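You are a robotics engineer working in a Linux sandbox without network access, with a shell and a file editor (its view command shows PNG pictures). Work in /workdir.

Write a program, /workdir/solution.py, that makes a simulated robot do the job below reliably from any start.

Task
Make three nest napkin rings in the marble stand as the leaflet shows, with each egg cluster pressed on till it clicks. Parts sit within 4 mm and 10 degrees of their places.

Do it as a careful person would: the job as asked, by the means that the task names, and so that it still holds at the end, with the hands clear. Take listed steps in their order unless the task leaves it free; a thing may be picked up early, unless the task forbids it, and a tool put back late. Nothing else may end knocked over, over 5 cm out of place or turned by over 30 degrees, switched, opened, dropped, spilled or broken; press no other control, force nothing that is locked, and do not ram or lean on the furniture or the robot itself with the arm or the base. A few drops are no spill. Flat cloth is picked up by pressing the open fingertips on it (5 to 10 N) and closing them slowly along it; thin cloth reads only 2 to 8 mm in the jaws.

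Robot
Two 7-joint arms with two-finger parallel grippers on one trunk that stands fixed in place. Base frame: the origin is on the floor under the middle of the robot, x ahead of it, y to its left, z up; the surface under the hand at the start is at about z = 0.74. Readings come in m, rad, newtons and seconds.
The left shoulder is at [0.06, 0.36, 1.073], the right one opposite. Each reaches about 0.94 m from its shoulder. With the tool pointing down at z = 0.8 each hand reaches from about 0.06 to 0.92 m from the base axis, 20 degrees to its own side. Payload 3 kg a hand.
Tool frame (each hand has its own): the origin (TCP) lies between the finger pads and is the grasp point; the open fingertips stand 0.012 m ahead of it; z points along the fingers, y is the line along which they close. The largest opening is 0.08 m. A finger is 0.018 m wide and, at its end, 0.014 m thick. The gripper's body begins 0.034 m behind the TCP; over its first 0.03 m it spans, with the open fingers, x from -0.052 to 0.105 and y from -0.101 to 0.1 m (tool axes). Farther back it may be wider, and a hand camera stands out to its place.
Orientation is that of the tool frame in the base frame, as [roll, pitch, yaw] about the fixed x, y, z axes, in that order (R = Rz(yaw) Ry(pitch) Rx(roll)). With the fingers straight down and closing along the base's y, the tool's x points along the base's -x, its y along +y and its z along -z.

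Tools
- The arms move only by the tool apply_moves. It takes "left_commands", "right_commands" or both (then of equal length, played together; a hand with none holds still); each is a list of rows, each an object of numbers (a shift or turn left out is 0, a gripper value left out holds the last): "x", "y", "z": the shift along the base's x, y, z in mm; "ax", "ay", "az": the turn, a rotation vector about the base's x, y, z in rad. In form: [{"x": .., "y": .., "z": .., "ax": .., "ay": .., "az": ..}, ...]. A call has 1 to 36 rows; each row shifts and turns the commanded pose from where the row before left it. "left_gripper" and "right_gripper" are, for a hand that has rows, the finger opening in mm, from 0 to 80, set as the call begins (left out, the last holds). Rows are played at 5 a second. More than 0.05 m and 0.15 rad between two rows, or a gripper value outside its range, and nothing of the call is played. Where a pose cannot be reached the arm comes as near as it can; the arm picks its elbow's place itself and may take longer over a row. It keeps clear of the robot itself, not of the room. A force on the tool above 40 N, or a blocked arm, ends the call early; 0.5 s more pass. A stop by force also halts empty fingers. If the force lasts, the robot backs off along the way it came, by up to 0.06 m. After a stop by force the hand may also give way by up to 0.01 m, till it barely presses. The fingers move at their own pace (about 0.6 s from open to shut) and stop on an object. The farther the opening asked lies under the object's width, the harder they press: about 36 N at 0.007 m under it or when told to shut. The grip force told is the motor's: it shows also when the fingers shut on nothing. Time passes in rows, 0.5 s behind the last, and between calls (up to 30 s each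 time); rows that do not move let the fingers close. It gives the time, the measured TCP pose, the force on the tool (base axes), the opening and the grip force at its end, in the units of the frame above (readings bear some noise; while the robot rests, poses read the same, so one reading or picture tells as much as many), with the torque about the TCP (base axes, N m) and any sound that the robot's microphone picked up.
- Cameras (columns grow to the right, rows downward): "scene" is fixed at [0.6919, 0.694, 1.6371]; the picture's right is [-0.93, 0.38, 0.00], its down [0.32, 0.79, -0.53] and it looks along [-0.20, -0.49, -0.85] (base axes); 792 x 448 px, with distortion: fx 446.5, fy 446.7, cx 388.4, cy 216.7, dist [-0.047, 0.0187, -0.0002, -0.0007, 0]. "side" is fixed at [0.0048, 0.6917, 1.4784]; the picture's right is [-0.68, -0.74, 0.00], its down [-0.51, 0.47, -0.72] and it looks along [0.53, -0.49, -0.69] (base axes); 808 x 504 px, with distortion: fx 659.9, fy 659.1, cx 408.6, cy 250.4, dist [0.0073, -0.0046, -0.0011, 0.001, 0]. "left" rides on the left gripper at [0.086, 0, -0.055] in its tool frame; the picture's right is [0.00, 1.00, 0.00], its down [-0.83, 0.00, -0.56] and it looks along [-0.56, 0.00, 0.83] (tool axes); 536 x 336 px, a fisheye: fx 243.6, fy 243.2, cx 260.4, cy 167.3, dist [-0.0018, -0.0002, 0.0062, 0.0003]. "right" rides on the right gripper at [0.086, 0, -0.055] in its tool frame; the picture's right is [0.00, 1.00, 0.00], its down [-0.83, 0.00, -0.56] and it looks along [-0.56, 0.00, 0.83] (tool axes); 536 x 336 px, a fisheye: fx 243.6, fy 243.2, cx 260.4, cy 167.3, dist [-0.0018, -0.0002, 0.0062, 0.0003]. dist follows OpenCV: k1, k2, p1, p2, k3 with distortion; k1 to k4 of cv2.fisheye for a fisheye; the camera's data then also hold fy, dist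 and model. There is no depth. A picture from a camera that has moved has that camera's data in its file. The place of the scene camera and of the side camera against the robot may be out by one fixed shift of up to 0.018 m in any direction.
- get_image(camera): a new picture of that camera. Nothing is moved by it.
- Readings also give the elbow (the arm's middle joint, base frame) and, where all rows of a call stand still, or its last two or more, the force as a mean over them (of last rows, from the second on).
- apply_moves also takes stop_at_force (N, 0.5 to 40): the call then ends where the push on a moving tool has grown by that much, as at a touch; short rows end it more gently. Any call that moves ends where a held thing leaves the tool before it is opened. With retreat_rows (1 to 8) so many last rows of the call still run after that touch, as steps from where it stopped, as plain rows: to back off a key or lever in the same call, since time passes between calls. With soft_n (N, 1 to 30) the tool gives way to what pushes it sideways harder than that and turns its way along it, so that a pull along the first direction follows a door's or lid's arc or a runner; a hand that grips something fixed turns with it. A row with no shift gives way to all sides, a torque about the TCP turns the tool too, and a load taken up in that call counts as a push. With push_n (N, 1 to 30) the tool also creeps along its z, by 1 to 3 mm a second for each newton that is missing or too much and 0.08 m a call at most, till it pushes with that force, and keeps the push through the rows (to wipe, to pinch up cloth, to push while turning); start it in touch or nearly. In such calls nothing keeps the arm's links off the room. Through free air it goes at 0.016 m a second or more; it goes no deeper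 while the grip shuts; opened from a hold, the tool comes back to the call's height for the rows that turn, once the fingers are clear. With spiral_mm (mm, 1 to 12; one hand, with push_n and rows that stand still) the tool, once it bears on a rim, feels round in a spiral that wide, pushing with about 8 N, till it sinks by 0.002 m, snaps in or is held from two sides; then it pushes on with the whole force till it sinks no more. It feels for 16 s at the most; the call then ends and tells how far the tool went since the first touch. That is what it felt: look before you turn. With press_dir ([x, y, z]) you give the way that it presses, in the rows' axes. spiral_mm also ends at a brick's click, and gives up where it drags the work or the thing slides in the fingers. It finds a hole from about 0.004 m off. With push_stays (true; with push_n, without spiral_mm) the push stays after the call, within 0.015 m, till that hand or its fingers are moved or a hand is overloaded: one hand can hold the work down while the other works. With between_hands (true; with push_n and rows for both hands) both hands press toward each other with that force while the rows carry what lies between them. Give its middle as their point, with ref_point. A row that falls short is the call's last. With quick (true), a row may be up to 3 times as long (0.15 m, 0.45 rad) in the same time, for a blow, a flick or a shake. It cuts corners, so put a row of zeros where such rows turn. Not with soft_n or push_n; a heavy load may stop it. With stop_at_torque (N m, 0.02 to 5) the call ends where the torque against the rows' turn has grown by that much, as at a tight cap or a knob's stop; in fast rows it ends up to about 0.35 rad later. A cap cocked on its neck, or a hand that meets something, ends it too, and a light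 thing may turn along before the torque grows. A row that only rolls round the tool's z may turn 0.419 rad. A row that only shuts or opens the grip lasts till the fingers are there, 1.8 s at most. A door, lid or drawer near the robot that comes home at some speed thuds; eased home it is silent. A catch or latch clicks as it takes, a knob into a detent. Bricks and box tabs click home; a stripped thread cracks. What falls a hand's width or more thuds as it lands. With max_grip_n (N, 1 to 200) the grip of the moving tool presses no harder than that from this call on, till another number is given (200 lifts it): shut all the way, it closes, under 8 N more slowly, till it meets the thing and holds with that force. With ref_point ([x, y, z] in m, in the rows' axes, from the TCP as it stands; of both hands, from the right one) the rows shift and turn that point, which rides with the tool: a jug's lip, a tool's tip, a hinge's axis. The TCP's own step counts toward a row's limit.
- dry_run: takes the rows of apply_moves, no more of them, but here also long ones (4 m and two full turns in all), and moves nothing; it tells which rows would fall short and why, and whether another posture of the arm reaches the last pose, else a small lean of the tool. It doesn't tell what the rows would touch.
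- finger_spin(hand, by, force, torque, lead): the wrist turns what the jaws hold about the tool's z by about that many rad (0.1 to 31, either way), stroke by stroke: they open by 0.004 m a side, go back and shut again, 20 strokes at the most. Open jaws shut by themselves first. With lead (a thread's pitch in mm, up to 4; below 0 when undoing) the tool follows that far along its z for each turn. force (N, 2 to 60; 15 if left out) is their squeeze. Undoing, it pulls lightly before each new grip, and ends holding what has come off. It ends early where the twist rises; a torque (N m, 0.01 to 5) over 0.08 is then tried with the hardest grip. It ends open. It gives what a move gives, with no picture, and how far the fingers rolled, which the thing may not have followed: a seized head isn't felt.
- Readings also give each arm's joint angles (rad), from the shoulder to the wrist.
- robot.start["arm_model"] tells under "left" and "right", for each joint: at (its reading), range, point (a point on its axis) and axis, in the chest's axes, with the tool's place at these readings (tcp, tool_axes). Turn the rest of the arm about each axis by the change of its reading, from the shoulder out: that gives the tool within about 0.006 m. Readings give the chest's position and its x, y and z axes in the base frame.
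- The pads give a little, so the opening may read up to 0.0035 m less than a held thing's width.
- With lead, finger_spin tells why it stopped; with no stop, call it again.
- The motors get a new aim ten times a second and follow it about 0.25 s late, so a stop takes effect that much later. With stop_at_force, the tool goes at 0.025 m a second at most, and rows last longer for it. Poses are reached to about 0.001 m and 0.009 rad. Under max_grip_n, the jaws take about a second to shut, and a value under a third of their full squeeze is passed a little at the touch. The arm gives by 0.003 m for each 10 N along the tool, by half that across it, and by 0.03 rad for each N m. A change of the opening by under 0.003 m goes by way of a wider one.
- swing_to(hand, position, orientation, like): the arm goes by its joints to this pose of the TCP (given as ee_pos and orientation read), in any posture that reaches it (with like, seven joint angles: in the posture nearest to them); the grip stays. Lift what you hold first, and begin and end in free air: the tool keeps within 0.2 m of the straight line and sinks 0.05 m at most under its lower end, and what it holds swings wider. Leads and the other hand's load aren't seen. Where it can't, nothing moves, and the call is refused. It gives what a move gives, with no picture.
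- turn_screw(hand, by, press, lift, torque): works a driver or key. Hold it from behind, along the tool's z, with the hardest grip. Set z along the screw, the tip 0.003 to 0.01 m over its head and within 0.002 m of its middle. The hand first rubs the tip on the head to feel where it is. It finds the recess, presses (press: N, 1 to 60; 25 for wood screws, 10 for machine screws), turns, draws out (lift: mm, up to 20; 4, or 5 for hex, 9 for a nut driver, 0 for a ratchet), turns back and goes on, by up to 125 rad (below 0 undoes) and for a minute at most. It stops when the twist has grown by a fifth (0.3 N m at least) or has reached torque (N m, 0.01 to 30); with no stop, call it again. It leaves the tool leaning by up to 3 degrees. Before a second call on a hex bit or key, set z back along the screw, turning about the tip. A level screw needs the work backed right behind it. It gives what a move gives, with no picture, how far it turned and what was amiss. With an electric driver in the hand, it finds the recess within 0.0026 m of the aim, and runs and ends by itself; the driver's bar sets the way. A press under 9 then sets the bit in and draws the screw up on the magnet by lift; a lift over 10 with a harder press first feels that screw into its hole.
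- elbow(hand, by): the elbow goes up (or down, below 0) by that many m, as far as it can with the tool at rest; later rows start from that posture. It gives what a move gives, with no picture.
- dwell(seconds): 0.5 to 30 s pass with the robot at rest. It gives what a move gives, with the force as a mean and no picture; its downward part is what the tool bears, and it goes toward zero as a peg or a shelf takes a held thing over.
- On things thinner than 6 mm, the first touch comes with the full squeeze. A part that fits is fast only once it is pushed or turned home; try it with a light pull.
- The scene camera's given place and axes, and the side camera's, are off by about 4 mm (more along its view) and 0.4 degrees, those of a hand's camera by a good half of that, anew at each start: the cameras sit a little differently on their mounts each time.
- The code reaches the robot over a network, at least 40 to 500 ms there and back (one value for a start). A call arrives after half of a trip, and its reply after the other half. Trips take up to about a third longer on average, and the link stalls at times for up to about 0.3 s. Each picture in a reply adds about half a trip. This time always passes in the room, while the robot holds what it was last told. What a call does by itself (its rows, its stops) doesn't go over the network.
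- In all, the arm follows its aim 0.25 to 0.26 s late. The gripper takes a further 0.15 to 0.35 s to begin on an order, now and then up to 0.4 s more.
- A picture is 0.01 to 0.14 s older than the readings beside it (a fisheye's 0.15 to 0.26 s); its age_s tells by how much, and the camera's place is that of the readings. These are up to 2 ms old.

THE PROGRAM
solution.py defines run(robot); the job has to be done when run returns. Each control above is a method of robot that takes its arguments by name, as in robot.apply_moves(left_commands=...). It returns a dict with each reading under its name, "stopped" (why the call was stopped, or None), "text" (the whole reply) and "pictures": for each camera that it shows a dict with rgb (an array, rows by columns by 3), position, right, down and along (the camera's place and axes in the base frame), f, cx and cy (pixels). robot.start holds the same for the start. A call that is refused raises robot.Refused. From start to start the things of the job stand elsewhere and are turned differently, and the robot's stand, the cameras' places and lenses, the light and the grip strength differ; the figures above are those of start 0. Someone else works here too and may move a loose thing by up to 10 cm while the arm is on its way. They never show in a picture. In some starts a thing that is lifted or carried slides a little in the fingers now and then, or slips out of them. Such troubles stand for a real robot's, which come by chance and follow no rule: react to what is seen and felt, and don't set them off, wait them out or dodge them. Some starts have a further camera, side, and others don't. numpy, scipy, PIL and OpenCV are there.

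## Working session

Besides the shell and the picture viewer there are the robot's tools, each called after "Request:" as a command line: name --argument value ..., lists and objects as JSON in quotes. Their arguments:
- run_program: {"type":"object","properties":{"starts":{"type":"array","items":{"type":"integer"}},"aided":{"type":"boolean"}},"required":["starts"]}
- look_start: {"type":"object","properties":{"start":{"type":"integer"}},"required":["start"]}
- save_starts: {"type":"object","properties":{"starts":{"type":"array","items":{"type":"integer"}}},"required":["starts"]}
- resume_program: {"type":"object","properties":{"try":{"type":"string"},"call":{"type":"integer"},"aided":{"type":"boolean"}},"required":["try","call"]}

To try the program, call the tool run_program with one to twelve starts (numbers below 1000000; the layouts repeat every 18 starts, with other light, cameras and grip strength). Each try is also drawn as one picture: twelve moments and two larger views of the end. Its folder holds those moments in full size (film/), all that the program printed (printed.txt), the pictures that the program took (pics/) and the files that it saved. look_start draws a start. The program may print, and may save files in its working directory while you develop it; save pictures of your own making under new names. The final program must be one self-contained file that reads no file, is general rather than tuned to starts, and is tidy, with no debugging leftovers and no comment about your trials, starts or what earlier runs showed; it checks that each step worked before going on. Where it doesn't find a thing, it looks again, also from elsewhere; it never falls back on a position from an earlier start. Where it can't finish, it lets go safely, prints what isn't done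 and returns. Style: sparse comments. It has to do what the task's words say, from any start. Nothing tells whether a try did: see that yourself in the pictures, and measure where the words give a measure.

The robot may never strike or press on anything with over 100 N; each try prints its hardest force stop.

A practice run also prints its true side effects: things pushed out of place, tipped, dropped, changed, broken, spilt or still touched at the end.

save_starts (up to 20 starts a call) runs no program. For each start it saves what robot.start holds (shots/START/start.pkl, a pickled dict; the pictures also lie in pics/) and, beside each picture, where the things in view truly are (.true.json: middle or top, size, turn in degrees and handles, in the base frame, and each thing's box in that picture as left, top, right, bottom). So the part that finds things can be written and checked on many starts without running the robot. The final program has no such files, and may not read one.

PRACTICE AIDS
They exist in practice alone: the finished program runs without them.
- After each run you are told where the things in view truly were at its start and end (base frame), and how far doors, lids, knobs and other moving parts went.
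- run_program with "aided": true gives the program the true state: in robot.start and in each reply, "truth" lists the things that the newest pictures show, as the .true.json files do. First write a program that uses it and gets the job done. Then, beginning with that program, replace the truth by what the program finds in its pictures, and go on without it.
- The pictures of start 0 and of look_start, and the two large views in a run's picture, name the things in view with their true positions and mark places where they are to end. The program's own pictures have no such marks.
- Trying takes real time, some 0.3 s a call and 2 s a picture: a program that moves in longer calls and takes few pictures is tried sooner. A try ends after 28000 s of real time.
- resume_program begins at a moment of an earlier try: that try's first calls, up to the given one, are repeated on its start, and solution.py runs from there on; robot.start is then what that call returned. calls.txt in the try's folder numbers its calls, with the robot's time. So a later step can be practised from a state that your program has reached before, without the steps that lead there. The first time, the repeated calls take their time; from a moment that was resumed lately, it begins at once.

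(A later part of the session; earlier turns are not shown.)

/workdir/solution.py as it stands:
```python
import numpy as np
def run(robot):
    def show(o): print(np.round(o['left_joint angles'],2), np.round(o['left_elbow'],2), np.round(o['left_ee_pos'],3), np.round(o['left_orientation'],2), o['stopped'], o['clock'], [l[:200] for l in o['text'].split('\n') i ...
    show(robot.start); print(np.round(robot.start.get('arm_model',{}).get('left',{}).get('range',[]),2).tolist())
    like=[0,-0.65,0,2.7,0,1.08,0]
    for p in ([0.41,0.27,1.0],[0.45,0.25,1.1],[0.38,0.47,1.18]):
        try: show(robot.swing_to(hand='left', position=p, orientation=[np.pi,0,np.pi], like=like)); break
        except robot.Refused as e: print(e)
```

```bash
cd /workdir && ls src && wc -l src/*.py && cat build.sh
```

```text
a_shapes.py
b_view.py
c_fit.py
d_find.py
d_stray.py
e_arm.py
f_grasp.py
f_site.py
g_job.py
z_dev.py
  316 src/a_shapes.py
  161 src/b_view.py
  178 src/c_fit.py
  115 src/d_find.py
   85 src/d_stray.py
  217 src/e_arm.py
  127 src/f_grasp.py
  170 src/f_site.py
  401 src/g_job.py
   69 src/z_dev.py
 1839 total
#!/bin/sh
cd /workdir
if [ "$1" = final ]; then cat src/[a-y]_*.py > solution.py; else cat src/*.py > solution.py; fi
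python -c "import ast;ast.parse(open('solution.py').read())" && wc -l solution.py
```

```bash
cd /workdir && cat src/a_shapes.py src/b_view.py
```

```text
"""Make three nest napkin rings in the marble stand.

Lengths are in mm, with heights counted from the table top, and angles are in radians.
"""
import itertools
from functools import cached_property, lru_cache

import cv2
import numpy as np
from scipy.spatial import cKDTree
from scipy.spatial.transform import Rotation

UP = np.array([0.0, 0.0, 1.0])
DOWN = np.diag([-1.0, 1.0, -1.0])
TABLE_GUESS = 740.0
rad = np.radians


def turn(vector):
    return cv2.Rodrigues(np.asarray(vector, float))[0]


def spin(angle):
    return turn(UP * angle)


def between(first, second):
    """Rotation vector that takes the first orientation to the second."""
    return Rotation.from_matrix(second @ first.T).as_rotvec()


def wrap(angle, period=2 * np.pi):
    return (angle + period / 2) % period - period / 2


def length(x, y):
    return np.sqrt(x * x + y * y)


def unit(vector):
    return vector / (np.linalg.norm(vector, axis=-1, keepdims=True) + 1e-12)


def apart(first, second):
    return float(length(first[0] - second[0], first[1] - second[1]))


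class Pose:
    def __init__(self, p=(0, 0, 0), R=None):
        self.p = np.array(p, float)
        self.R = np.eye(3) if R is None else R

    def __matmul__(self, other):
        return Pose(self.world(other.p), self.R @ other.R)

    def inverse(self):
        return Pose(-self.p @ self.R, self.R.T)

    def world(self, points):
        return np.asarray(points) @ self.R.T + self.p

    def local(self, points):
        return (points - self.p) @ self.R

    def shifted(self, step):
        return Pose(self.p + step, self.R)

    def raised(self, by):
        return self.shifted(UP * by)

    def at_height(self, z):
        return self.raised(z - self.p[2])

    def turned(self, angle):
        return Pose(self.p, spin(angle) @ self.R)

    def angle_to(self, other):
        return float(np.linalg.norm(between(self.R, other.R)))

    @property
    def yaw(self):
        return float(np.arctan2(self.R[1, 0], self.R[0, 0]))

    @property
    def tilt(self):
        return float(np.arccos(np.clip(self.R[2, 2], -1, 1)))


# Shapes. Outlines are rows of point and tangent, with the origin under the middle of the thing.

def circle(radius, z, count=36, start=0.0, end=2 * np.pi):
    a = start + (np.arange(count) + 0.5) / count * (end - start)
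    c, s = np.cos(a), np.sin(a)
    return np.c_[radius * c, radius * s, np.full(count, z), -s, c, np.zeros(count)]


def line(start, end, count):
    start, end = np.array(start, float), np.array(end, float)
    share = (np.arange(count)[:, None] + 0.5) / count
    return np.c_[start + share * (end - start), np.tile(unit(end - start), (count, 1))]


def rectangle(a, b, z, count_a, count_b):
    return np.vstack([line([-a, s * b, z], [a, s * b, z], count_a) for s in (-1, 1)]
                     + [line([s * a, -b, z], [s * a, b, z], count_b) for s in (-1, 1)])


def flanks(radius, low, high, eye, count):
    """The two outline edges of an upright cylinder."""
    towards = np.arctan2(eye[1], eye[0])
    aside = np.arccos(min(1.0, radius / (length(eye[0], eye[1]) + 1e-9)))
    feet = [radius * np.array([np.cos(a), np.sin(a)]) for a in (towards - aside, towards + aside)]
    return np.vstack([line([*foot, low], [*foot, high], count) for foot in feet])


def ellipsoid(centre, radii, eye, count):
    view = (eye - centre) / radii
    distance = np.linalg.norm(view)
    u = unit(np.cross(view, [1.0, 0.013, 0.007]))
    v = np.cross(view / distance, u)
    a = np.arange(count)[:, None] / count * 2 * np.pi
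    rim = view / distance ** 2 + np.sqrt(1 - distance ** -2) * (np.cos(a) * u + np.sin(a) * v)
    return np.c_[centre + radii * rim, unit((np.cos(a) * v - np.sin(a) * u) * radii)]


def moved(outline, step):
    return outline + np.r_[step, 0, 0, 0]


def dots(*outlines):
    return np.vstack(outlines)[:, :3]


class Hoop:
    name = "hoop"
    period = np.pi
    height = 66.0
    outer, inner, half_width, middle, disc = 23.9, 21.9, 11.0, 21.6, 47.4

    def __init__(self):
        self.patches = [("pale", dots(*(self.upright(circle(self.outer, y, 14, -1, np.pi + 1)) for y in (-6, 6))))]
        rims = [self.upright(circle(self.outer, y, 16, -1.3, np.pi + 1.3)) for y in (-11, 0, 11)]
        self.hull = dots(*rims, circle(2, 56, 3), circle(2, self.height, 3), rectangle(9, 11, 0, 2, 0))

    def upright(self, outline):
        return moved(outline[:, [0, 2, 1, 3, 5, 4]], [0, 0, self.middle])

    def outline(self, eye):
        away = np.arctan2(-eye[1], -eye[0])
        parts = [circle(8.5, self.disc, 20), flanks(2.0, self.disc + 1, self.height - 1.5, eye, 16),
                 circle(1.6, self.height - 0.6, 4, away - 0.8, away + 0.8),
                 self.upright(flanks(self.outer, -10, 10, eye[[0, 2]] - [0, self.middle], 8))]
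        for y in (-self.half_width, self.half_width):
            parts += [self.upright(circle(r, y, 32, -1.1, np.pi + 1.1)) for r in (self.outer, self.inner)]
            parts.append(line([-9, y, 0], [9, y, 0], 4))
        return np.vstack(parts)

    def inside(self, x, y, z):
        ring, axis = length(x, z - self.middle), length(x, y)
        band = (ring < self.outer - 0.3) & ((ring > self.inner + 0.3) | (z < 1.7))
        return (band & (abs(y) < self.half_width - 0.3) & (z > 0.2)
                | (axis < 8.2) & (abs(z - self.disc + 1.7) < 1.5)
                | (axis < 1.6) & (z > self.disc - 1) & (z < self.height - 1))


class Fern:
    """The leaves lie along y."""
    name = "fern"
    period = np.pi
    height = 8.6
    radius, leaf = 8.5, 5.0

    def __init__(self):
        ribs = [line([0, s * 12, self.leaf], [0, s * 38, self.leaf], 8) for s in (-1, 1)]
        self.patches = [("green", dots(circle(5.5, self.height, 12))), ("green", dots(*ribs))]
        leaves = [line([s * 11.5, t * 12, 6], [s * 2, t * 52, 6], 6) for s in (-1, 1) for t in (-1, 1)]
        self.hull = dots(*leaves, circle(self.radius, 0, 8), circle(self.radius, self.height, 8))

    def outline(self, eye):
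        return np.vstack([circle(8.0, self.height), circle(8.3, 0), circle(2.5, self.height, 14),
                          flanks(self.radius, 1, self.height - 1, eye, 4)])

    def inside(self, x, y, z):
        leaves = (abs(z - self.leaf) < 1) & (abs(x) < np.minimum(0.6 * abs(y), 16 - 0.3 * abs(y)))
        return leaves | (length(x, y) < self.radius - 0.2) & (z > 0.1) & (z < self.height - 0.1)


class Nest:
    name = "nest"
    period = 0.0
    height = 13.0
    outer, inner, floor, floor_z, foot = 24.3, 20.2, 16.8, 3.7, 20.2
    patches = [("brown", dots(circle(21, height, 16), circle(11, floor_z, 12)))]
    hull = dots(circle(25.5, height + 1, 24), circle(12, height, 6), circle(foot, 0, 16))

    def outline(self, eye):
        return np.vstack([circle(self.outer, self.height, 48), circle(self.inner, self.height, 40),
                          circle(self.floor, self.floor_z, 24), circle(2.4, self.floor_z, 12), circle(2.4, 0, 12),
                          circle(self.foot, 0, 48)])

    def inside(self, x, y, z):
        r = length(x, y)
        wall = self.floor + (self.inner - self.floor) * (z - self.floor_z) / (self.height - self.floor_z)
        return ((z > 0.1) & (z < self.height - 0.2) & (r < self.foot + (self.outer - self.foot) * z / self.height - 0.3)
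                & ((z < self.floor_z - 0.2) | (r > wall + 0.3)))


class Eggs:
    name = "egg cluster"
    period = 2 * np.pi / 3
    height = 25.5
    base, blue = 12.3, 2
    radii = np.array([7.4, 7.4, 11.6])
    centres = dots(circle(9.35, 13.4, 3, -np.pi / 3, 5 * np.pi / 3))
    tops = centres[:, None] + dots(circle(3, 7, 6))
    patches = [("shell", np.vstack(tops))]
    hull = dots(*(centres[:, None] + dots(circle(7.4, 0, 8), circle(4, 10, 8))), dots(circle(base, 0, 10)))

    def outline(self, eye):
        return np.vstack([ellipsoid(c, self.radii, eye, 32) for c in self.centres] + [circle(self.base, 0)])

    def inside(self, x, y, z):
        a, _, b = self.radii
        eggs = [((x - c[0]) ** 2 + (y - c[1]) ** 2) / a ** 2 + (z - c[2]) ** 2 / b ** 2 < 0.95 for c in self.centres]
        return np.any(eggs, axis=0) | (length(x, y) < self.base - 0.3) & (z > 0.1) & (z < 2)


class Stand:
    name = "stand"
    period = np.pi
    height, floor = 22.0, 11.0
    pockets = (-100.0, 0.0, 100.0)
    rim = rectangle(22.9, 11.8, height, 16, 9)
    patches = [("pale", dots(rectangle(138, 23, height, 20, 3)))]
    hull = dots(rectangle(150, 32, height, 40, 8), rectangle(134, 12, height, 24, 2), rectangle(150, 32, 0, 20, 4))

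    def outline(self, eye):
        rims = [moved(self.rim, [x, 0, 0]) for x in self.pockets]
        return np.vstack([rectangle(149.5, 31.5, self.height, 44, 20), rectangle(150, 32, 0, 26, 12), *rims])

    def inside(self, x, y, z):
        pocket = (abs(wrap(x, 100.0)) < 23.1) & (abs(y) < 12) & (z > self.floor - 0.2)
        return (abs(x) < 149.2) & (abs(y) < 31.2) & (z < self.height - 0.2) & ~pocket


class Leaflet:
    """The sheet leans back along x; the origin is the middle of its lower edge."""
    name = "leaflet"
    period = 2 * np.pi
    half_width = 210.0
    slope = np.array([np.cos(rad(62)), 0, np.sin(rad(62))])

    def __init__(self):
        self.patches = [("pale", dots(*(self.across(up, 20, -15) for up in (14, 60, 100))))]
        sheet = [self.across(up, 46, 20) for up in np.r_[0:150:10, 150:311:20]]
        sides = [line([193, y, 0], self.slope * up + [0, y, 0], 12) for y in (-225, 225) for up in range(0, 301, 30)]
        self.hull = dots(*sheet, *sides)

    def across(self, up, count, margin=0.0):
        side = np.array([0, self.half_width + margin, 0])
        return line(self.slope * up - side, self.slope * up + side, count)

    def outline(self, eye):
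        ends = [np.array([0, s * self.half_width, 0]) for s in (-1, 1)]
        return np.vstack([self.across(0, 60)] + [line(end, end + self.slope * 90, 20) for end in ends])

    def inside(self, x, y, z):
        return np.zeros(x.shape, bool)


HOOP, FERN, NEST, EGGS, STAND, LEAFLET = Hoop(), Fern(), Nest(), Eggs(), Stand(), Leaflet()
PARTS = (HOOP, FERN, NEST, EGGS)
SEAT = {HOOP: 11.0, FERN: 58.6, NEST: 67.2, EGGS: 72.0}


class Ring:
    """A pocket of the stand with the first so many parts in their places."""
    period = np.pi

    def __init__(self, count):
        self.parts = PARTS[:count]
        self.top = SEAT[HOOP] + HOOP.height if count else STAND.height
        if count:
            last = self.parts[-1]
            self.patches = [(colour, points + UP * SEAT[last]) for colour, points in last.patches]
            self.hull = np.vstack([part.hull + UP * SEAT[part] for part in self.parts])
        else:
            self.hull = dots(rectangle(32, 21, STAND.height, 8, 5))
            self.patches = [("pale", self.hull)]
        self.crown = self.hull[self.hull[:, 2] > SEAT[NEST] + 1]

    def outline(self, eye):
        if not self.parts:
            return np.vstack([STAND.rim, rectangle(22.4, 11.45, STAND.floor, 16, 9), rectangle(48, 31.5, STAND.height, 14, 0)])
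        return np.vstack([moved(part.outline(eye - UP * SEAT[part]), UP * SEAT[part]) for part in self.parts])

    def inside(self, x, y, z):
        return np.any([STAND.inside(x, y, z)] + [part.inside(x, y, z - SEAT[part]) for part in self.parts], axis=0)


class Assembly:
    """The stand with its rings, as far as they are built."""
    period, patches, hull = STAND.period, STAND.patches, STAND.hull

    def __init__(self, built):
        self.members = [(STAND, np.zeros(3))]
        self.members += [(part, np.array([x, 0, SEAT[part]])) for x, count in zip(STAND.pockets, built) for part in PARTS[:count]]

    def outline(self, eye):
        return np.vstack([moved(shape.outline(eye - at), at) for shape, at in self.members])

    def inside(self, x, y, z):
        return np.any([shape.inside(x - at[0], y, z - at[2]) for shape, at in self.members], axis=0)


RINGS = [Ring(count) for count in range(len(PARTS) + 1)]


# Pictures.

LENS = Pose([86.0, 0.0, -55.0], np.array([[0, 1, 0], [-0.8268, 0, -0.5625], [-0.5625, 0, 0.8268]]).T)


def ramp(value, low, high):
    return np.clip((value - low) / (high - low), 0, 1)


def lookup(image, uv, method=cv2.INTER_LINEAR):
    count = uv.size // 2
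    flat = np.zeros((count // 256 * 256 + 256, 2), np.float32)
    flat[:count] = uv.reshape(-1, 2)
    found = cv2.remap(image, flat.reshape(-1, 256, 2), None, method, borderMode=cv2.BORDER_REPLICATE)
    return found.reshape(len(flat), -1)[:count].reshape(uv.shape[:-1] + image.shape[2:])


def grid(z, step):
    """Level points over everything that the arms can reach, rows along x and columns along y."""
    x, y = np.meshgrid(np.arange(200.0, 1100.0, step), np.arange(-600.0, 900.0, step), indexing="ij")
    return np.dstack([x, y, np.full(x.shape, z)])


class View:
    """A picture from a hand's camera.

    Its mount holds the camera's error in its own axes (mm, then centiradians) and the table's height;
    tone is how the table looked to this camera before.
    """

    def __init__(self, picture, gap, mount, tone=None):
        self.data, self.gap, self.mount, self.usual_tone = picture, gap, mount, tone
        axes = np.array([picture["right"], picture["down"], picture["along"]], float).T
        self.stated = Pose(np.array(picture["position"]) * 1000, Rotation.from_matrix(axes).as_matrix())
        self.rgb = np.asarray(picture["rgb"], np.float32)
        self.image = np.sqrt(self.rgb + 4)

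    @property
    def tool(self):
        return self.stated.raised(-self.mount[6]) @ LENS.inverse()

    @property
    def camera(self):
        return self.stated.raised(-self.mount[6]) @ Pose(self.mount[:3], turn(self.mount[3:6] / 100))

    def project(self, points):
        x, y, z = np.moveaxis(self.camera.local(points), -1, 0)
        lens, k = self.data, self.data["dist"]
        r = length(x, y) + 1e-9
        angle = np.arctan2(r, z)
        a2 = angle * angle
        scale = angle * (1 + a2 * (k[0] + a2 * (k[1] + a2 * (k[2] + a2 * k[3])))) / r
        return np.stack([x * scale * lens["f"] + lens["cx"], y * scale * lens["fy"] + lens["cy"]], -1)

    def normals(self, points, tangents):
        uv = self.project(points)
        return uv, unit(self.project(points + 0.1 * tangents) - uv)[:, ::-1] * [1, -1]

    def shadow(self, points, margin=0):
        """A mask of what the convex hull of the points covers in the picture."""
        mask = np.zeros(self.rgb.shape[:2], np.uint8)
        cv2.fillConvexPoly(mask, cv2.convexHull(np.round(self.project(points)).astype(np.int32)), 1)
        return cv2.dilate(mask, np.ones((2 * margin + 1,) * 2, np.uint8))

    @cached_property
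    def clear(self):
        """1 where the picture shows the room, 0 on the hand itself and outside the lens."""
        mask = np.zeros(self.rgb.shape[:2], np.uint8)
        cv2.circle(mask, (round(self.data["cx"]), round(self.data["cy"])), round(1.06 * self.data["f"]), 1, -1)
        mask[:3] = mask[-3:] = mask[:, :3] = mask[:, -3:] = 0
        tip = [(0, 12), (14, 12), (0, -8), (15, -8)]
        root = [(5, -8), (17, -8), (13, -30), (29, -30)]
        pieces = [[(x, s * (self.gap / 2 + y), z) for x in (-10, 10) for y, z in corners]
                  for s in (-1, 1) for corners in (tip, root)]
        pieces += [list(itertools.product((-21, 21), (y, y + 10), (z, z - 20)))
                   for y in range(-105, 100, 10) for z in (-33, -53, -73)]
        for piece in pieces:
            mask[self.shadow(self.tool.world(piece)) > 0] = 0
        return cv2.erode(mask, np.ones((3, 3), np.uint8)).astype(np.float32)

    def hide(self, points):
        self.clear[self.shadow(points, 2) > 0] = 0

    def sees(self, uv):
        return lookup(self.clear, uv) > 0.99

    @cached_property
    def tones(self):
        """Per pixel, on a log scale: red against green, blue against green, and brightness."""
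        red, green, blue = np.moveaxis(np.log(cv2.GaussianBlur(self.rgb, (0, 0), 0.8) + 6), 2, 0)
        return np.dstack([red - green, blue - green, green])

    @cached_property
    def table_tone(self):
        ground = grid(0, 8)
        uv = self.project(ground[np.linalg.norm(ground - self.camera.p, axis=2) < 480])
        samples = lookup(self.tones, uv[self.sees(uv)])
        tone = np.median(samples, axis=0) if self.usual_tone is None else self.usual_tone
        for _ in range(3):
            alike = samples[length(*(samples - tone).T[:2]) < 0.1]
            if len(alike) > 25:
                tone = np.median(alike, axis=0)
        return tone

    @cached_property
    def colours(self):
        """Soft masks of the parts' colours, judged against the table's own. Lamps change warmth, but hardly hue."""
        red, blue, light = np.moveaxis(self.tones - self.table_tone, 2, 0)
        hue, warmth = 0.9 * red + 0.45 * blue, 0.45 * red - 0.9 * blue
        green = ramp(-red, 0.15, 0.3) * ramp(-blue, 0.15, 0.3)
        return {"table": ramp(length(hue, 0.4 * warmth), 0.125, 0.065),
                "green": green,
                "brown": ramp(-blue, 0.04, 0.12) * ramp(-hue, 0.02, 0.06) * ramp(-red, 0.24, 0.14) * ramp(-light, 0.1, 0.4),
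                "pale": ramp(-red, 0.05, 0.13) * ramp(abs(blue), 0.23, 0.14),
                "shell": ramp(-red, 0.08, 0.16) * (1 - green),
                "cool": blue - red}

    @cached_property
    def grain(self):
        """Edge direction (as a double angle) times how distinct the edge is."""
        image = cv2.GaussianBlur(self.image, (0, 0), 0.7)
        gx, gy = cv2.Sobel(image, cv2.CV_32F, 1, 0) / 8, cv2.Sobel(image, cv2.CV_32F, 0, 1) / 8
        terms = np.dstack([(gx * gx - gy * gy).sum(2), 2 * (gx * gy).sum(2), (gx * gx + gy * gy).sum(2)])
        terms = cv2.GaussianBlur(terms, (0, 0), 0.6)
        return terms[..., :2] / (terms[..., 2:] + 0.25 ** 2)

    @cached_property
    def spread_grain(self):
        """For eight directions, how distinct an edge of that direction there is within a few pixels."""
        layers = [np.float32(self.grain @ [np.cos(a), np.sin(a)]) * self.clear for a in np.arange(8) * np.pi / 4]
        return np.array([cv2.GaussianBlur(cv2.dilate(layer, np.ones((5, 5))), (0, 0), 1.2) for layer in layers])

    def agreement(self, uv, normals):
        """Per outline point, how well the picture has an edge of that direction there (-1 to 1)."""
        wanted = np.c_[normals[:, 0] ** 2 - normals[:, 1] ** 2, 2 * normals[:, 0] * normals[:, 1]]
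        return (lookup(self.grain, uv) * wanted).sum(-1)

    def edges(self, uv, normals, reach):
        """The best edge within reach along each normal, and a weight for it."""
        steps = np.arange(-reach - 1, reach + 1.01, 0.5)
        across = uv[:, None] + steps[:, None] * normals[:, None]
        along = normals[:, None, ::-1] * [1, -1]
        profile = sum(lookup(self.image, across + s * along, cv2.INTER_CUBIC) for s in (-1, 0, 1)) / 3
        slope = np.linalg.norm(profile[:, 2:] - profile[:, :-2], axis=2)
        before, here, after, steps = slope[:, :-2], slope[:, 1:-1], slope[:, 2:], steps[2:-2]
        merit = ((here >= before) & (here >= after)) * np.sqrt(here) * np.exp(-0.5 * (steps / reach) ** 2)
        pick = np.arange(len(uv)), merit.argmax(1)
        a, b, c = before[pick], here[pick], after[pick]
        offset = steps[pick[1]] + np.clip(0.25 * (a - c) / np.minimum(a - 2 * b + c, -1e-6), -0.25, 0.25)
        return uv + offset[:, None] * normals, (merit[pick] > 0) * ramp(b, 0, 0.6) ** 2


def visible(shape, pose, view):
    """The outline points and tangents of a shape that the view can see, in the shape's own frame."""
    eye = pose.local(view.camera.p)
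    outline = shape.outline(eye)
    outline = outline[view.sees(view.project(pose.world(outline[:, :3])))]
    rays = outline[:, None, :3] + unit(eye - outline[:, :3])[:, None] * np.r_[1:12:0.9, 12:66:1.3][:, None]
    return outline[~shape.inside(*np.moveaxis(rays, -1, 0)).any(1)]
```

```bash
cd /workdir && cat src/c_fit.py src/d_find.py src/d_stray.py
```

```text
# Fitting shapes to pictures.

ON_TABLE = np.array([20, 20, 0, 0, 0, 1.0])


class Match:
    """A shape's pose in a view, the edges that support it and how well it fits."""

    def __init__(self, shape, pose, view):
        self.shape, self.pose, self.view = shape, pose, view
        outline = visible(shape, pose, view)
        self.points = outline[:, :3]
        uv, self.normals = view.normals(pose.world(self.points), outline[:, 3:] @ pose.R.T)
        self.targets, self.weights = view.edges(uv, self.normals, 1.5)
        self.edge = float(view.agreement(uv, self.normals).sum() / max(len(uv), 40))
        self.colour = float(colouring(shape, pose, view, np.zeros((1, 3)))[0])
        self.score = self.edge * min(1.0, self.colour / 0.7)


def ranked(matches):
    return sorted(matches, key=lambda match: -match.score)


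def colouring(shape, pose, view, shifts):
    """How well the shape's colours show in the view, for each shift of the pose."""
    shares = []
    for colour, points in shape.patches:
        uv = view.project(pose.world(points) + shifts[:, None])
        seen = view.sees(uv)
        shares.append((lookup(view.colours[colour], uv) * seen).sum(1) / np.maximum(seen.sum(1), 0.4 * len(points)))
    return np.mean(shares, axis=0)


def search(shape, guess, view, plane, reach, swing):
    """The three likeliest poses that a shift in the plane (so far along its x and y) and a swing about its z make."""
    step = max(0.7, 1.5 * np.linalg.norm(guess.p - view.camera.p) / view.data["f"], max(reach) / 20)
    ticks = np.arange(-(max(reach) // step), max(reach) // step + 1) * step
    shifts = np.array([(x, y, 0) for x in ticks for y in ticks if length(x / reach[0], y / reach[1]) <= 1]) @ plane.R.T
    relative = plane.inverse() @ guess
    size = np.linalg.norm(relative.world(shape.hull)[:, :2], axis=1).max()
    found = []
    for angle in np.linspace(-swing, swing, 2 * int(np.ceil(swing * size / step / 2.2)) + 1):
        pose = plane @ Pose(R=spin(angle)) @ relative
        outline = visible(shape, pose, view)
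        if len(outline) < 12:
            continue
        outline = outline[::1 + len(outline) // 130]
        points = pose.world(outline[:, :3])
        normals = view.normals(points, outline[:, 3:] @ pose.R.T)[1]
        uv = view.project(points + shifts[:, None])
        edge = (view.agreement(uv, normals) * view.sees(uv)).mean(1)
        merit = edge * (0.2 + colouring(shape, pose, view, shifts))
        found += [(merit[i], angle, pose.shifted(shifts[i])) for i in np.argsort(-merit)[:12]]
    best = []
    for _, angle, pose in sorted(found, key=lambda item: -item[0]):
        if all(np.linalg.norm(pose.p - other.p) + abs(angle - a) * size > 3.5 * step for a, other in best):
            best.append((angle, pose))
        if len(best) == 3:
            break
    return [pose for _, pose in best]


def refine(shape, pose, views, freedom, frame=None, reaches=(3, 2, 1.5, 1.5)):
    """Pull the outline onto the edges. Freedom is the likely shift and turn along the axes of the frame."""
    def equations(view, reach):
        outline = visible(shape, pose, view)
        points = pose.world(outline[:, :3])
        uv, normals = view.normals(points, outline[:, 3:] @ pose.R.T)
        targets, weights = view.edges(uv, normals, reach)
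        pull = np.stack([((view.project(points + 0.1 * axis) - uv) * normals).sum(1) * 10 for axis in frame.R.T], 1)
        return np.c_[pull, np.cross(frame.local(points), pull)] * freedom, ((targets - uv) * normals).sum(1), weights

    frame = frame or Pose(pose.p)
    total = np.zeros(6)
    for reach in reaches:
        effect, miss, weights = map(np.concatenate, zip(*(equations(view, reach) for view in views)))
        if len(miss) < 12:
            break
        step = np.zeros(6)
        for _ in range(4):
            trust = weights / (1 + ((miss - effect @ step) / (reach / 3)) ** 2)
            step = np.linalg.solve(effect.T @ (effect * trust[:, None]) + np.eye(6), effect.T @ (trust * miss) - total)
        total += step
        pose = frame @ Pose(step[:3] * freedom[:3], turn(step[3:] * freedom[3:])) @ frame.inverse() @ pose
    return pose


def along_leaves(pose, view):
    """A fern's pose, turned about the hub so that it lies along the leaves."""
    for width in (24, 18, 16):
        x, y = np.meshgrid(np.arange(-width, width + 0.1, 0.5), np.r_[-48:-12:0.5, 12.5:48.1:0.5])
        uv = view.project(pose.world(np.dstack([x, y, np.full(x.shape, FERN.leaf)])))
        seen = view.sees(uv)
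        green = lookup(view.colours["green"], uv) * (seen & seen[:, ::-1])
        if green.sum() > 200:
            pose = pose @ Pose(R=spin(-np.arctan((green * x * y).sum() / (green * y * y).sum())))
    return pose


def by_blue_egg(pose, view):
    """A cluster's pose, turned so that its blue egg is the bluest one in the picture."""
    coolness = np.median(lookup(view.colours["cool"], view.project(pose.world(EGGS.tops))), axis=1)
    return pose @ Pose(R=spin((coolness.argmax() - EGGS.blue) * EGGS.period))


def locate(shape, guess, view, radius, swing=np.pi):
    """The best match of an upright shape near a guess, or None if it is out of sight."""
    round_outline = shape in (FERN, NEST)
    swing = 0.0 if round_outline else min(swing, shape.period / 2)
    matches = []
    for pose in search(shape, guess, view, Pose(guess.p), (radius, radius), swing):
        pose = refine(shape, pose, [view], ON_TABLE * [1, 1, 1, 1, 1, not round_outline])
        if shape is FERN:
            pose = along_leaves(pose, view)
        if shape is EGGS:
            pose = by_blue_egg(pose, view)
        matches.append(Match(shape, pose, view))
    return max(matches, key=lambda match: match.score, default=None)


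def locate_ring(ring, guess, view):
    """The match of a ring in the stand. Lamps can wash its colour out, so it is judged by its edges."""
    poses = [guess] + search(ring, guess, view, Pose(guess.p), (11, 11), 0.04)
    matches = [Match(ring, refine(ring, pose, [view], ON_TABLE), view) for pose in poses]
    return max(matches, key=lambda match: match.edge - 0.012 * apart(match.pose.p, guess.p))


def fern_twist(ring, seat, view):
    """How far the fern of a ring is turned about its post."""
    view.hide(seat.at_height(0).world(ring.crown))
    poses = [seat.turned(angle) for angle in rad(np.arange(-90, 90, 10))]
    pose = max(poses, key=lambda pose: colouring(FERN, pose, view, np.zeros((1, 3)))[0])
    return wrap(along_leaves(pose, view).yaw - seat.yaw, FERN.period)


def locate_held(shape, guess, view):
    """The match of a part in the fingers, where it may have sunk along the pads or swung between them."""
    def match_from(pose):
        freedom = np.array([0.25, 0.3, 0.25, 0.003, 0.03, 0.0 if shape is NEST else 0.02])
        pose = refine(shape, pose, [view], freedom, view.tool)
        return Match(shape, along_leaves(pose, view) if shape is FERN else pose, view)

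    def merit(match):
        return match.edge - 0.012 * np.linalg.norm(match.pose.p - guess.p)

    steady = match_from(guess)
    closing = view.tool.R[:, 1]
    across = unit(np.cross(UP, closing))
    pads = Pose(view.tool.p, np.c_[across, np.cross(closing, across), closing])
    slid = max(map(match_from, search(shape, guess.raised(-3.5), view, pads, (1.6, 6.0), 0.25)), key=merit, default=steady)
    return slid if merit(slid) > merit(steady) + 0.08 else steady


def calibrate(mount, groups):
    """Adjust a camera's mount, in place, so that each group of matches shows one thing on the table."""
    def misses(x):
        mount[:] = x[:7]
        out = []
        for group, (px, py, yaw) in zip(groups, x[7:].reshape(-1, 3)):
            for match in group:
                twist = wrap(group[0].pose.yaw - match.pose.yaw, match.shape.period or 1e-9) + yaw / 100
                pose = Pose([px, py, 0], spin(twist) @ match.pose.R)
                out.append(((match.view.project(pose.world(match.points)) - match.targets) * match.normals).sum(1))
        return np.concatenate(out)

    x = np.r_[mount, np.ravel([[*group[0].pose.p[:2], 0] for group in groups])]
    expected = np.r_[np.zeros(6), TABLE_GUESS, x[7:]]
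    stiffness = np.r_[2, 2, 2, 10, 10, 10, 2, np.full(3 * len(groups), 0.02)]
    weights = np.concatenate([match.weights for group in groups for match in group])
    for scale in (8, 3, 1.5, 1, 0.6, 0.6):
        miss = misses(x)
        effect = np.stack([(misses(x + 0.01 * e) - miss) * 100 for e in np.eye(len(x))], 1)
        trust = weights / (1 + (miss / scale) ** 2)
        x -= np.linalg.solve(effect.T @ (effect * trust[:, None]) + np.diag(stiffness),
                             effect.T @ (trust * miss) + stiffness * (x - expected))
    mount[:] = x[:7]


# Finding things on the table.

class Chart:
    """A top view at one height; each cell comes from the nearest camera that sees it past the screens."""
    step = 4.0

    def __init__(self, views, z, screens=()):
        self.points = grid(z, self.step)
        nearest = np.full(self.points.shape[:2], 650.0)
        self.layers = {name: np.zeros(nearest.shape, np.float32) for name in views[0].colours}
        for view in views:
            uv = view.project(self.points)
            distance = np.linalg.norm(self.points - view.camera.p, axis=2)
            better = view.sees(uv) & (distance < nearest)
            for screen in screens:
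                better &= lookup(view.shadow(screen), uv) == 0
            nearest[better] = distance[better]
            for name, layer in self.layers.items():
                layer[better] = lookup(view.colours[name], uv[better])

    def table_outline(self):
        mask = cv2.morphologyEx(np.uint8(self.layers["table"] > 0.5), cv2.MORPH_OPEN, np.ones((5, 5), np.uint8))
        largest = max(cv2.findContours(mask, cv2.RETR_EXTERNAL, cv2.CHAIN_APPROX_SIMPLE)[0], key=cv2.contourArea)
        return np.array([self.points[row, column, :2] for column, row in cv2.convexHull(largest)[:, 0]])

    def peaks(self, pattern, angles, outline, count, spacing):
        """The poses within the outline where a pattern of (colour, points, weight) fits best."""
        cells = np.argwhere(cv2.erode(self.layers["table"], np.ones((3, 3))) < 0.5)
        cells = cells[within(outline, self.points[tuple(cells.T)], 10)]
        pad, width = 70, self.points.shape[1] + 140
        index = (cells + pad) @ [width, 1]
        scores = np.zeros((len(angles), len(cells)))
        for colour, points, weight in pattern:
            layer = np.pad(self.layers[colour], pad).ravel()
            for score, angle in zip(scores, angles):
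                offsets = np.round((points @ spin(angle).T)[:, :2] / self.step).astype(int) @ [width, 1]
                score += weight * layer[offsets[:, None] + index].mean(0)
        best, poses = scores.max(0), []
        while len(poses) < count and best.max(initial=0) > 0.45:
            i = best.argmax()
            poses.append(Pose(self.points[tuple(cells[i])], spin(angles[scores[:, i].argmax()])))
            best[np.linalg.norm(cells - cells[i], axis=1) * self.step < spacing] = 0
        return poses


def within(outline, points, margin=0.0):
    """Whether points lie inside a convex level outline, by at least the margin."""
    inward = unit(np.roll(outline, -1, axis=0) - outline)[:, ::-1] * [1, -1]
    inward *= np.sign(((outline.mean(0) - outline) * inward).sum(1))[:, None]
    return (points[..., :2] @ inward.T - (outline * inward).sum(1)).min(-1) > margin


def row_at(x, count=30):
    return dots(line([x, -205, 0], [x, 205, 0], count))


PATTERNS = {
    STAND: [("pale", dots(rectangle(140, 22, 0, 16, 3)), 0.6), ("table", dots(rectangle(140, 22, 0, 16, 3)), -0.5),
            ("table", dots(rectangle(170, 52, 0, 12, 6)), 0.4)],
    LEAFLET: [("pale", row_at(10), 0.25), ("pale", row_at(100), 0.25), ("table", row_at(-10), 0.3),
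              ("table", np.array([(x, y, 0) for x in (4, 14) for y in (-240, -225, 225, 240)]), 0.2)],
    HOOP: [("pale", dots(circle(7, 0, 12)), 0.7), ("table", dots(circle(40, 0)), 0.3)],
    FERN: [("green", dots(rectangle(2, 38, 0, 1, 12)), 0.7), ("table", dots(rectangle(21, 36, 0, 0, 10)), 0.3)],
    NEST: [("brown", dots(circle(14, 0, 12)), 0.7), ("table", dots(circle(36, 0)), 0.3)],
    EGGS: [("shell", dots(circle(8, 0, 12)), 0.7), ("table", dots(circle(32, 0)), 0.3)],
}


def confirm(shape, guesses, views, radius, swing):
    """Matches for the guesses, the most certain first. A doubtful one is tried in the next best views too."""
    def merit(pose, view):
        shown = view.sees(view.project(pose.world(shape.hull[shape.hull[:, 2] < 70]))).mean()
        return shown ** 2 / np.linalg.norm(pose.p - view.camera.p)

    matches = []
    for guess in guesses:
        found = []
        for view in sorted(views, key=lambda view: -merit(guess, view))[:3]:
            found += filter(None, [locate(shape, guess.at_height(0), view, radius, swing)])
            if found and not 0.1 < found[-1].score < 0.5:
                break
        matches += ranked(found)[:1]
    return ranked(matches)


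def find_fixtures(views, built, known_stand, known_leaflet):
    """The table's outline, and matches of the stand and of the leaflet."""
    low = Chart(views, 0)
    outline = low.table_outline()
    guesses = low.peaks(PATTERNS[LEAFLET], rad(np.arange(-45, 46, 2)), outline, 3, 25)
    leaflets = confirm(LEAFLET, guesses + [known_leaflet] * bool(known_leaflet), views, 14, 0.03)
    high = Chart(views, STAND.height, [match.pose.world(LEAFLET.hull) for match in leaflets[:1]])
    heading = known_stand.yaw if known_stand else rad(-60)
    guesses = high.peaks(PATTERNS[STAND], heading + rad(np.arange(-88, 90, 4)), outline, 3, 30)
    return outline, confirm(Assembly(built), guesses + [known_stand] * bool(known_stand), views, 16, 0.06), leaflets


def find_parts(views, outline, stand, leaflet, screens):
    """Matches of the loose parts, the most certain first."""
    matches = []
    for shape in reversed(PARTS):
        chart = Chart(views, shape.height / 2, screens)
        angles = rad(np.arange(0, 180, 10)) if shape is FERN else [0.0]
        guesses = [guess for guess in chart.peaks(PATTERNS[shape], angles, outline, 10, 30)
                   if all(apart(guess.p, match.pose.p) > 20 for match in matches if match.score > 0.45)]
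        matches += confirm(shape, guesses, views, 22 if shape is HOOP else 12, np.pi)
    kept = []
    for match in ranked(matches):
        on_stand = (abs(stand.local(match.pose.p)[:2]) < [156, 38]).all()
        on_leaflet = (abs(leaflet.local(match.pose.p)[:2] - [96, 0]) < [104, 225]).all()
        if match.score > 0.27 and not (on_stand or on_leaflet) and all(apart(match.pose.p, other.pose.p) > 28 for other in kept):
            kept.append(match)
    return kept


# Finding parts that have tumbled.

@lru_cache
def body(shape):
    """Points spread evenly through a part."""
    points = np.moveaxis(np.mgrid[-52:53:1.0, -52:53:1.0, 0.5:67:1.0], 0, -1)
    points = points[shape.inside(*np.moveaxis(points, -1, 0))]
    kept, distance = [], np.full(len(points), np.inf)
    for _ in range(64):
        kept.append(points[distance.argmax()])
        distance = np.minimum(distance, np.linalg.norm(points - kept[-1], axis=1))
    return np.array(kept)


def middle(shape, pose):
    return pose.world(body(shape).mean(0))


def attitudes(shape):
    """Orientations that cover the ways in which a part can lie. A fern looks the same from both sides."""
    step = rad(30 if shape is EGGS else 15)
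    for tilt in np.arange(0, (rad(75) if shape is FERN else np.pi) + 0.01, step):
        for azimuth in np.linspace(0, 2 * np.pi, max(1, round(2 * np.pi * np.sin(tilt) / step)), endpoint=False):
            for roll in np.arange(0, shape.period - 0.01, step) if shape.period else [0]:
                yield spin(azimuth) @ turn([tilt, 0, 0]) @ spin(roll)


def colour_volume(shape, views, points, lookalikes):
    """How well the views agree that the points have the part's colour (-1 to 1), where nothing else explains it."""
    volume = 0
    for view in views:
        evidence = np.float32(2 * view.colours[shape.patches[0][0]] - 1) * view.clear
        for hull in lookalikes:
            evidence[(view.shadow(hull, 2) > 0) & (evidence > 0)] = 0
        volume += lookup(evidence, view.project(points)) / len(views)
    return volume


def resting_places(shape, views, place, ground, lookalikes):
    """For each attitude, the origins near a place at which the part would rest, and how well its colour fits there."""
    step, size = 2.5, (100, 100, 64)
    voxels = step * np.moveaxis(np.indices(size), 0, -1) + [place[0] - 125, place[1] - 125, 0]
    volume = colour_volume(shape, views, voxels, lookalikes).reshape(-1, size[2])
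    floor = voxels[:, :, 0].reshape(-1, 3)
    heights, columns = ground(floor), np.flatnonzero(length(*(floor - place).T[:2]) <= 60)
    for R in attitudes(shape):
        centre = R @ body(shape).mean(0)
        points = body(shape) @ R.T - centre
        cells = columns[:, None] + np.round(points[:, :2] / step).astype(int) @ [size[1], 1]
        z = (heights[cells] - points[:, 2]).max(1, keepdims=True) + 0.8
        colour = volume[cells, np.clip(np.round((z + points[:, 2]) / step).astype(int), 0, size[2] - 1)].mean(1)
        best = np.argsort(-colour)[:40]
        yield R, (floor[columns] + z * UP - centre)[best], colour[best]


def rough_fit(shape, R, origins, view):
    """For each origin, how near the part's outline comes to edges of its direction."""
    pose = Pose(origins[0], R)
    outline = visible(shape, pose, view)
    points = pose.world(outline[:, :3])
    normals = view.normals(points, outline[:, 3:] @ R.T)[1]
    layers = np.round(np.arctan2(normals[:, 1], normals[:, 0]) * 8 / np.pi).astype(int) % 8
    rows, columns = view.clear.shape
    uv = np.clip(view.project(points + (origins - origins[0])[:, None]) + 0.5, 0, [columns - 1, rows - 1]).astype(int)
    return view.spread_grain[layers, uv[..., 1], uv[..., 0]].sum(1) / max(len(points), 40)


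def find_tumbled(shape, views, place, ground, lookalikes):
    """Scores and poses for a part that may lie any way up near a place, the likeliest first."""
    rough = []
    for R, origins, colour in sorted(resting_places(shape, views, place, ground, lookalikes), key=lambda rest: -rest[2][0])[:300]:
        merit = np.mean([rough_fit(shape, R, origins, view) for view in views], axis=0) + 0.5 * colour
        rough.append((merit.max(), Pose(origins[merit.argmax()], R)))
    found = []
    for _, pose in sorted(rough, key=lambda pair: -pair[0])[:20]:
        freedom = np.repeat([3, 0.02 if shape is FERN else 0.1], 3)
        pose = refine(shape, pose, views, freedom, Pose(middle(shape, pose)), (5, 4, 3, 2, 1.5))
        if shape is FERN:
            pose = along_leaves(pose, views[0])
        matches = [Match(shape, pose, view) for view in views]
        explained = sum(match.score * len(match.points) ** 0.65 for match in matches)
        found.append((explained, np.mean([match.score for match in matches]), pose))
    return [(score, pose) for _, score, pose in sorted(found, key=lambda item: -item[0])]
```

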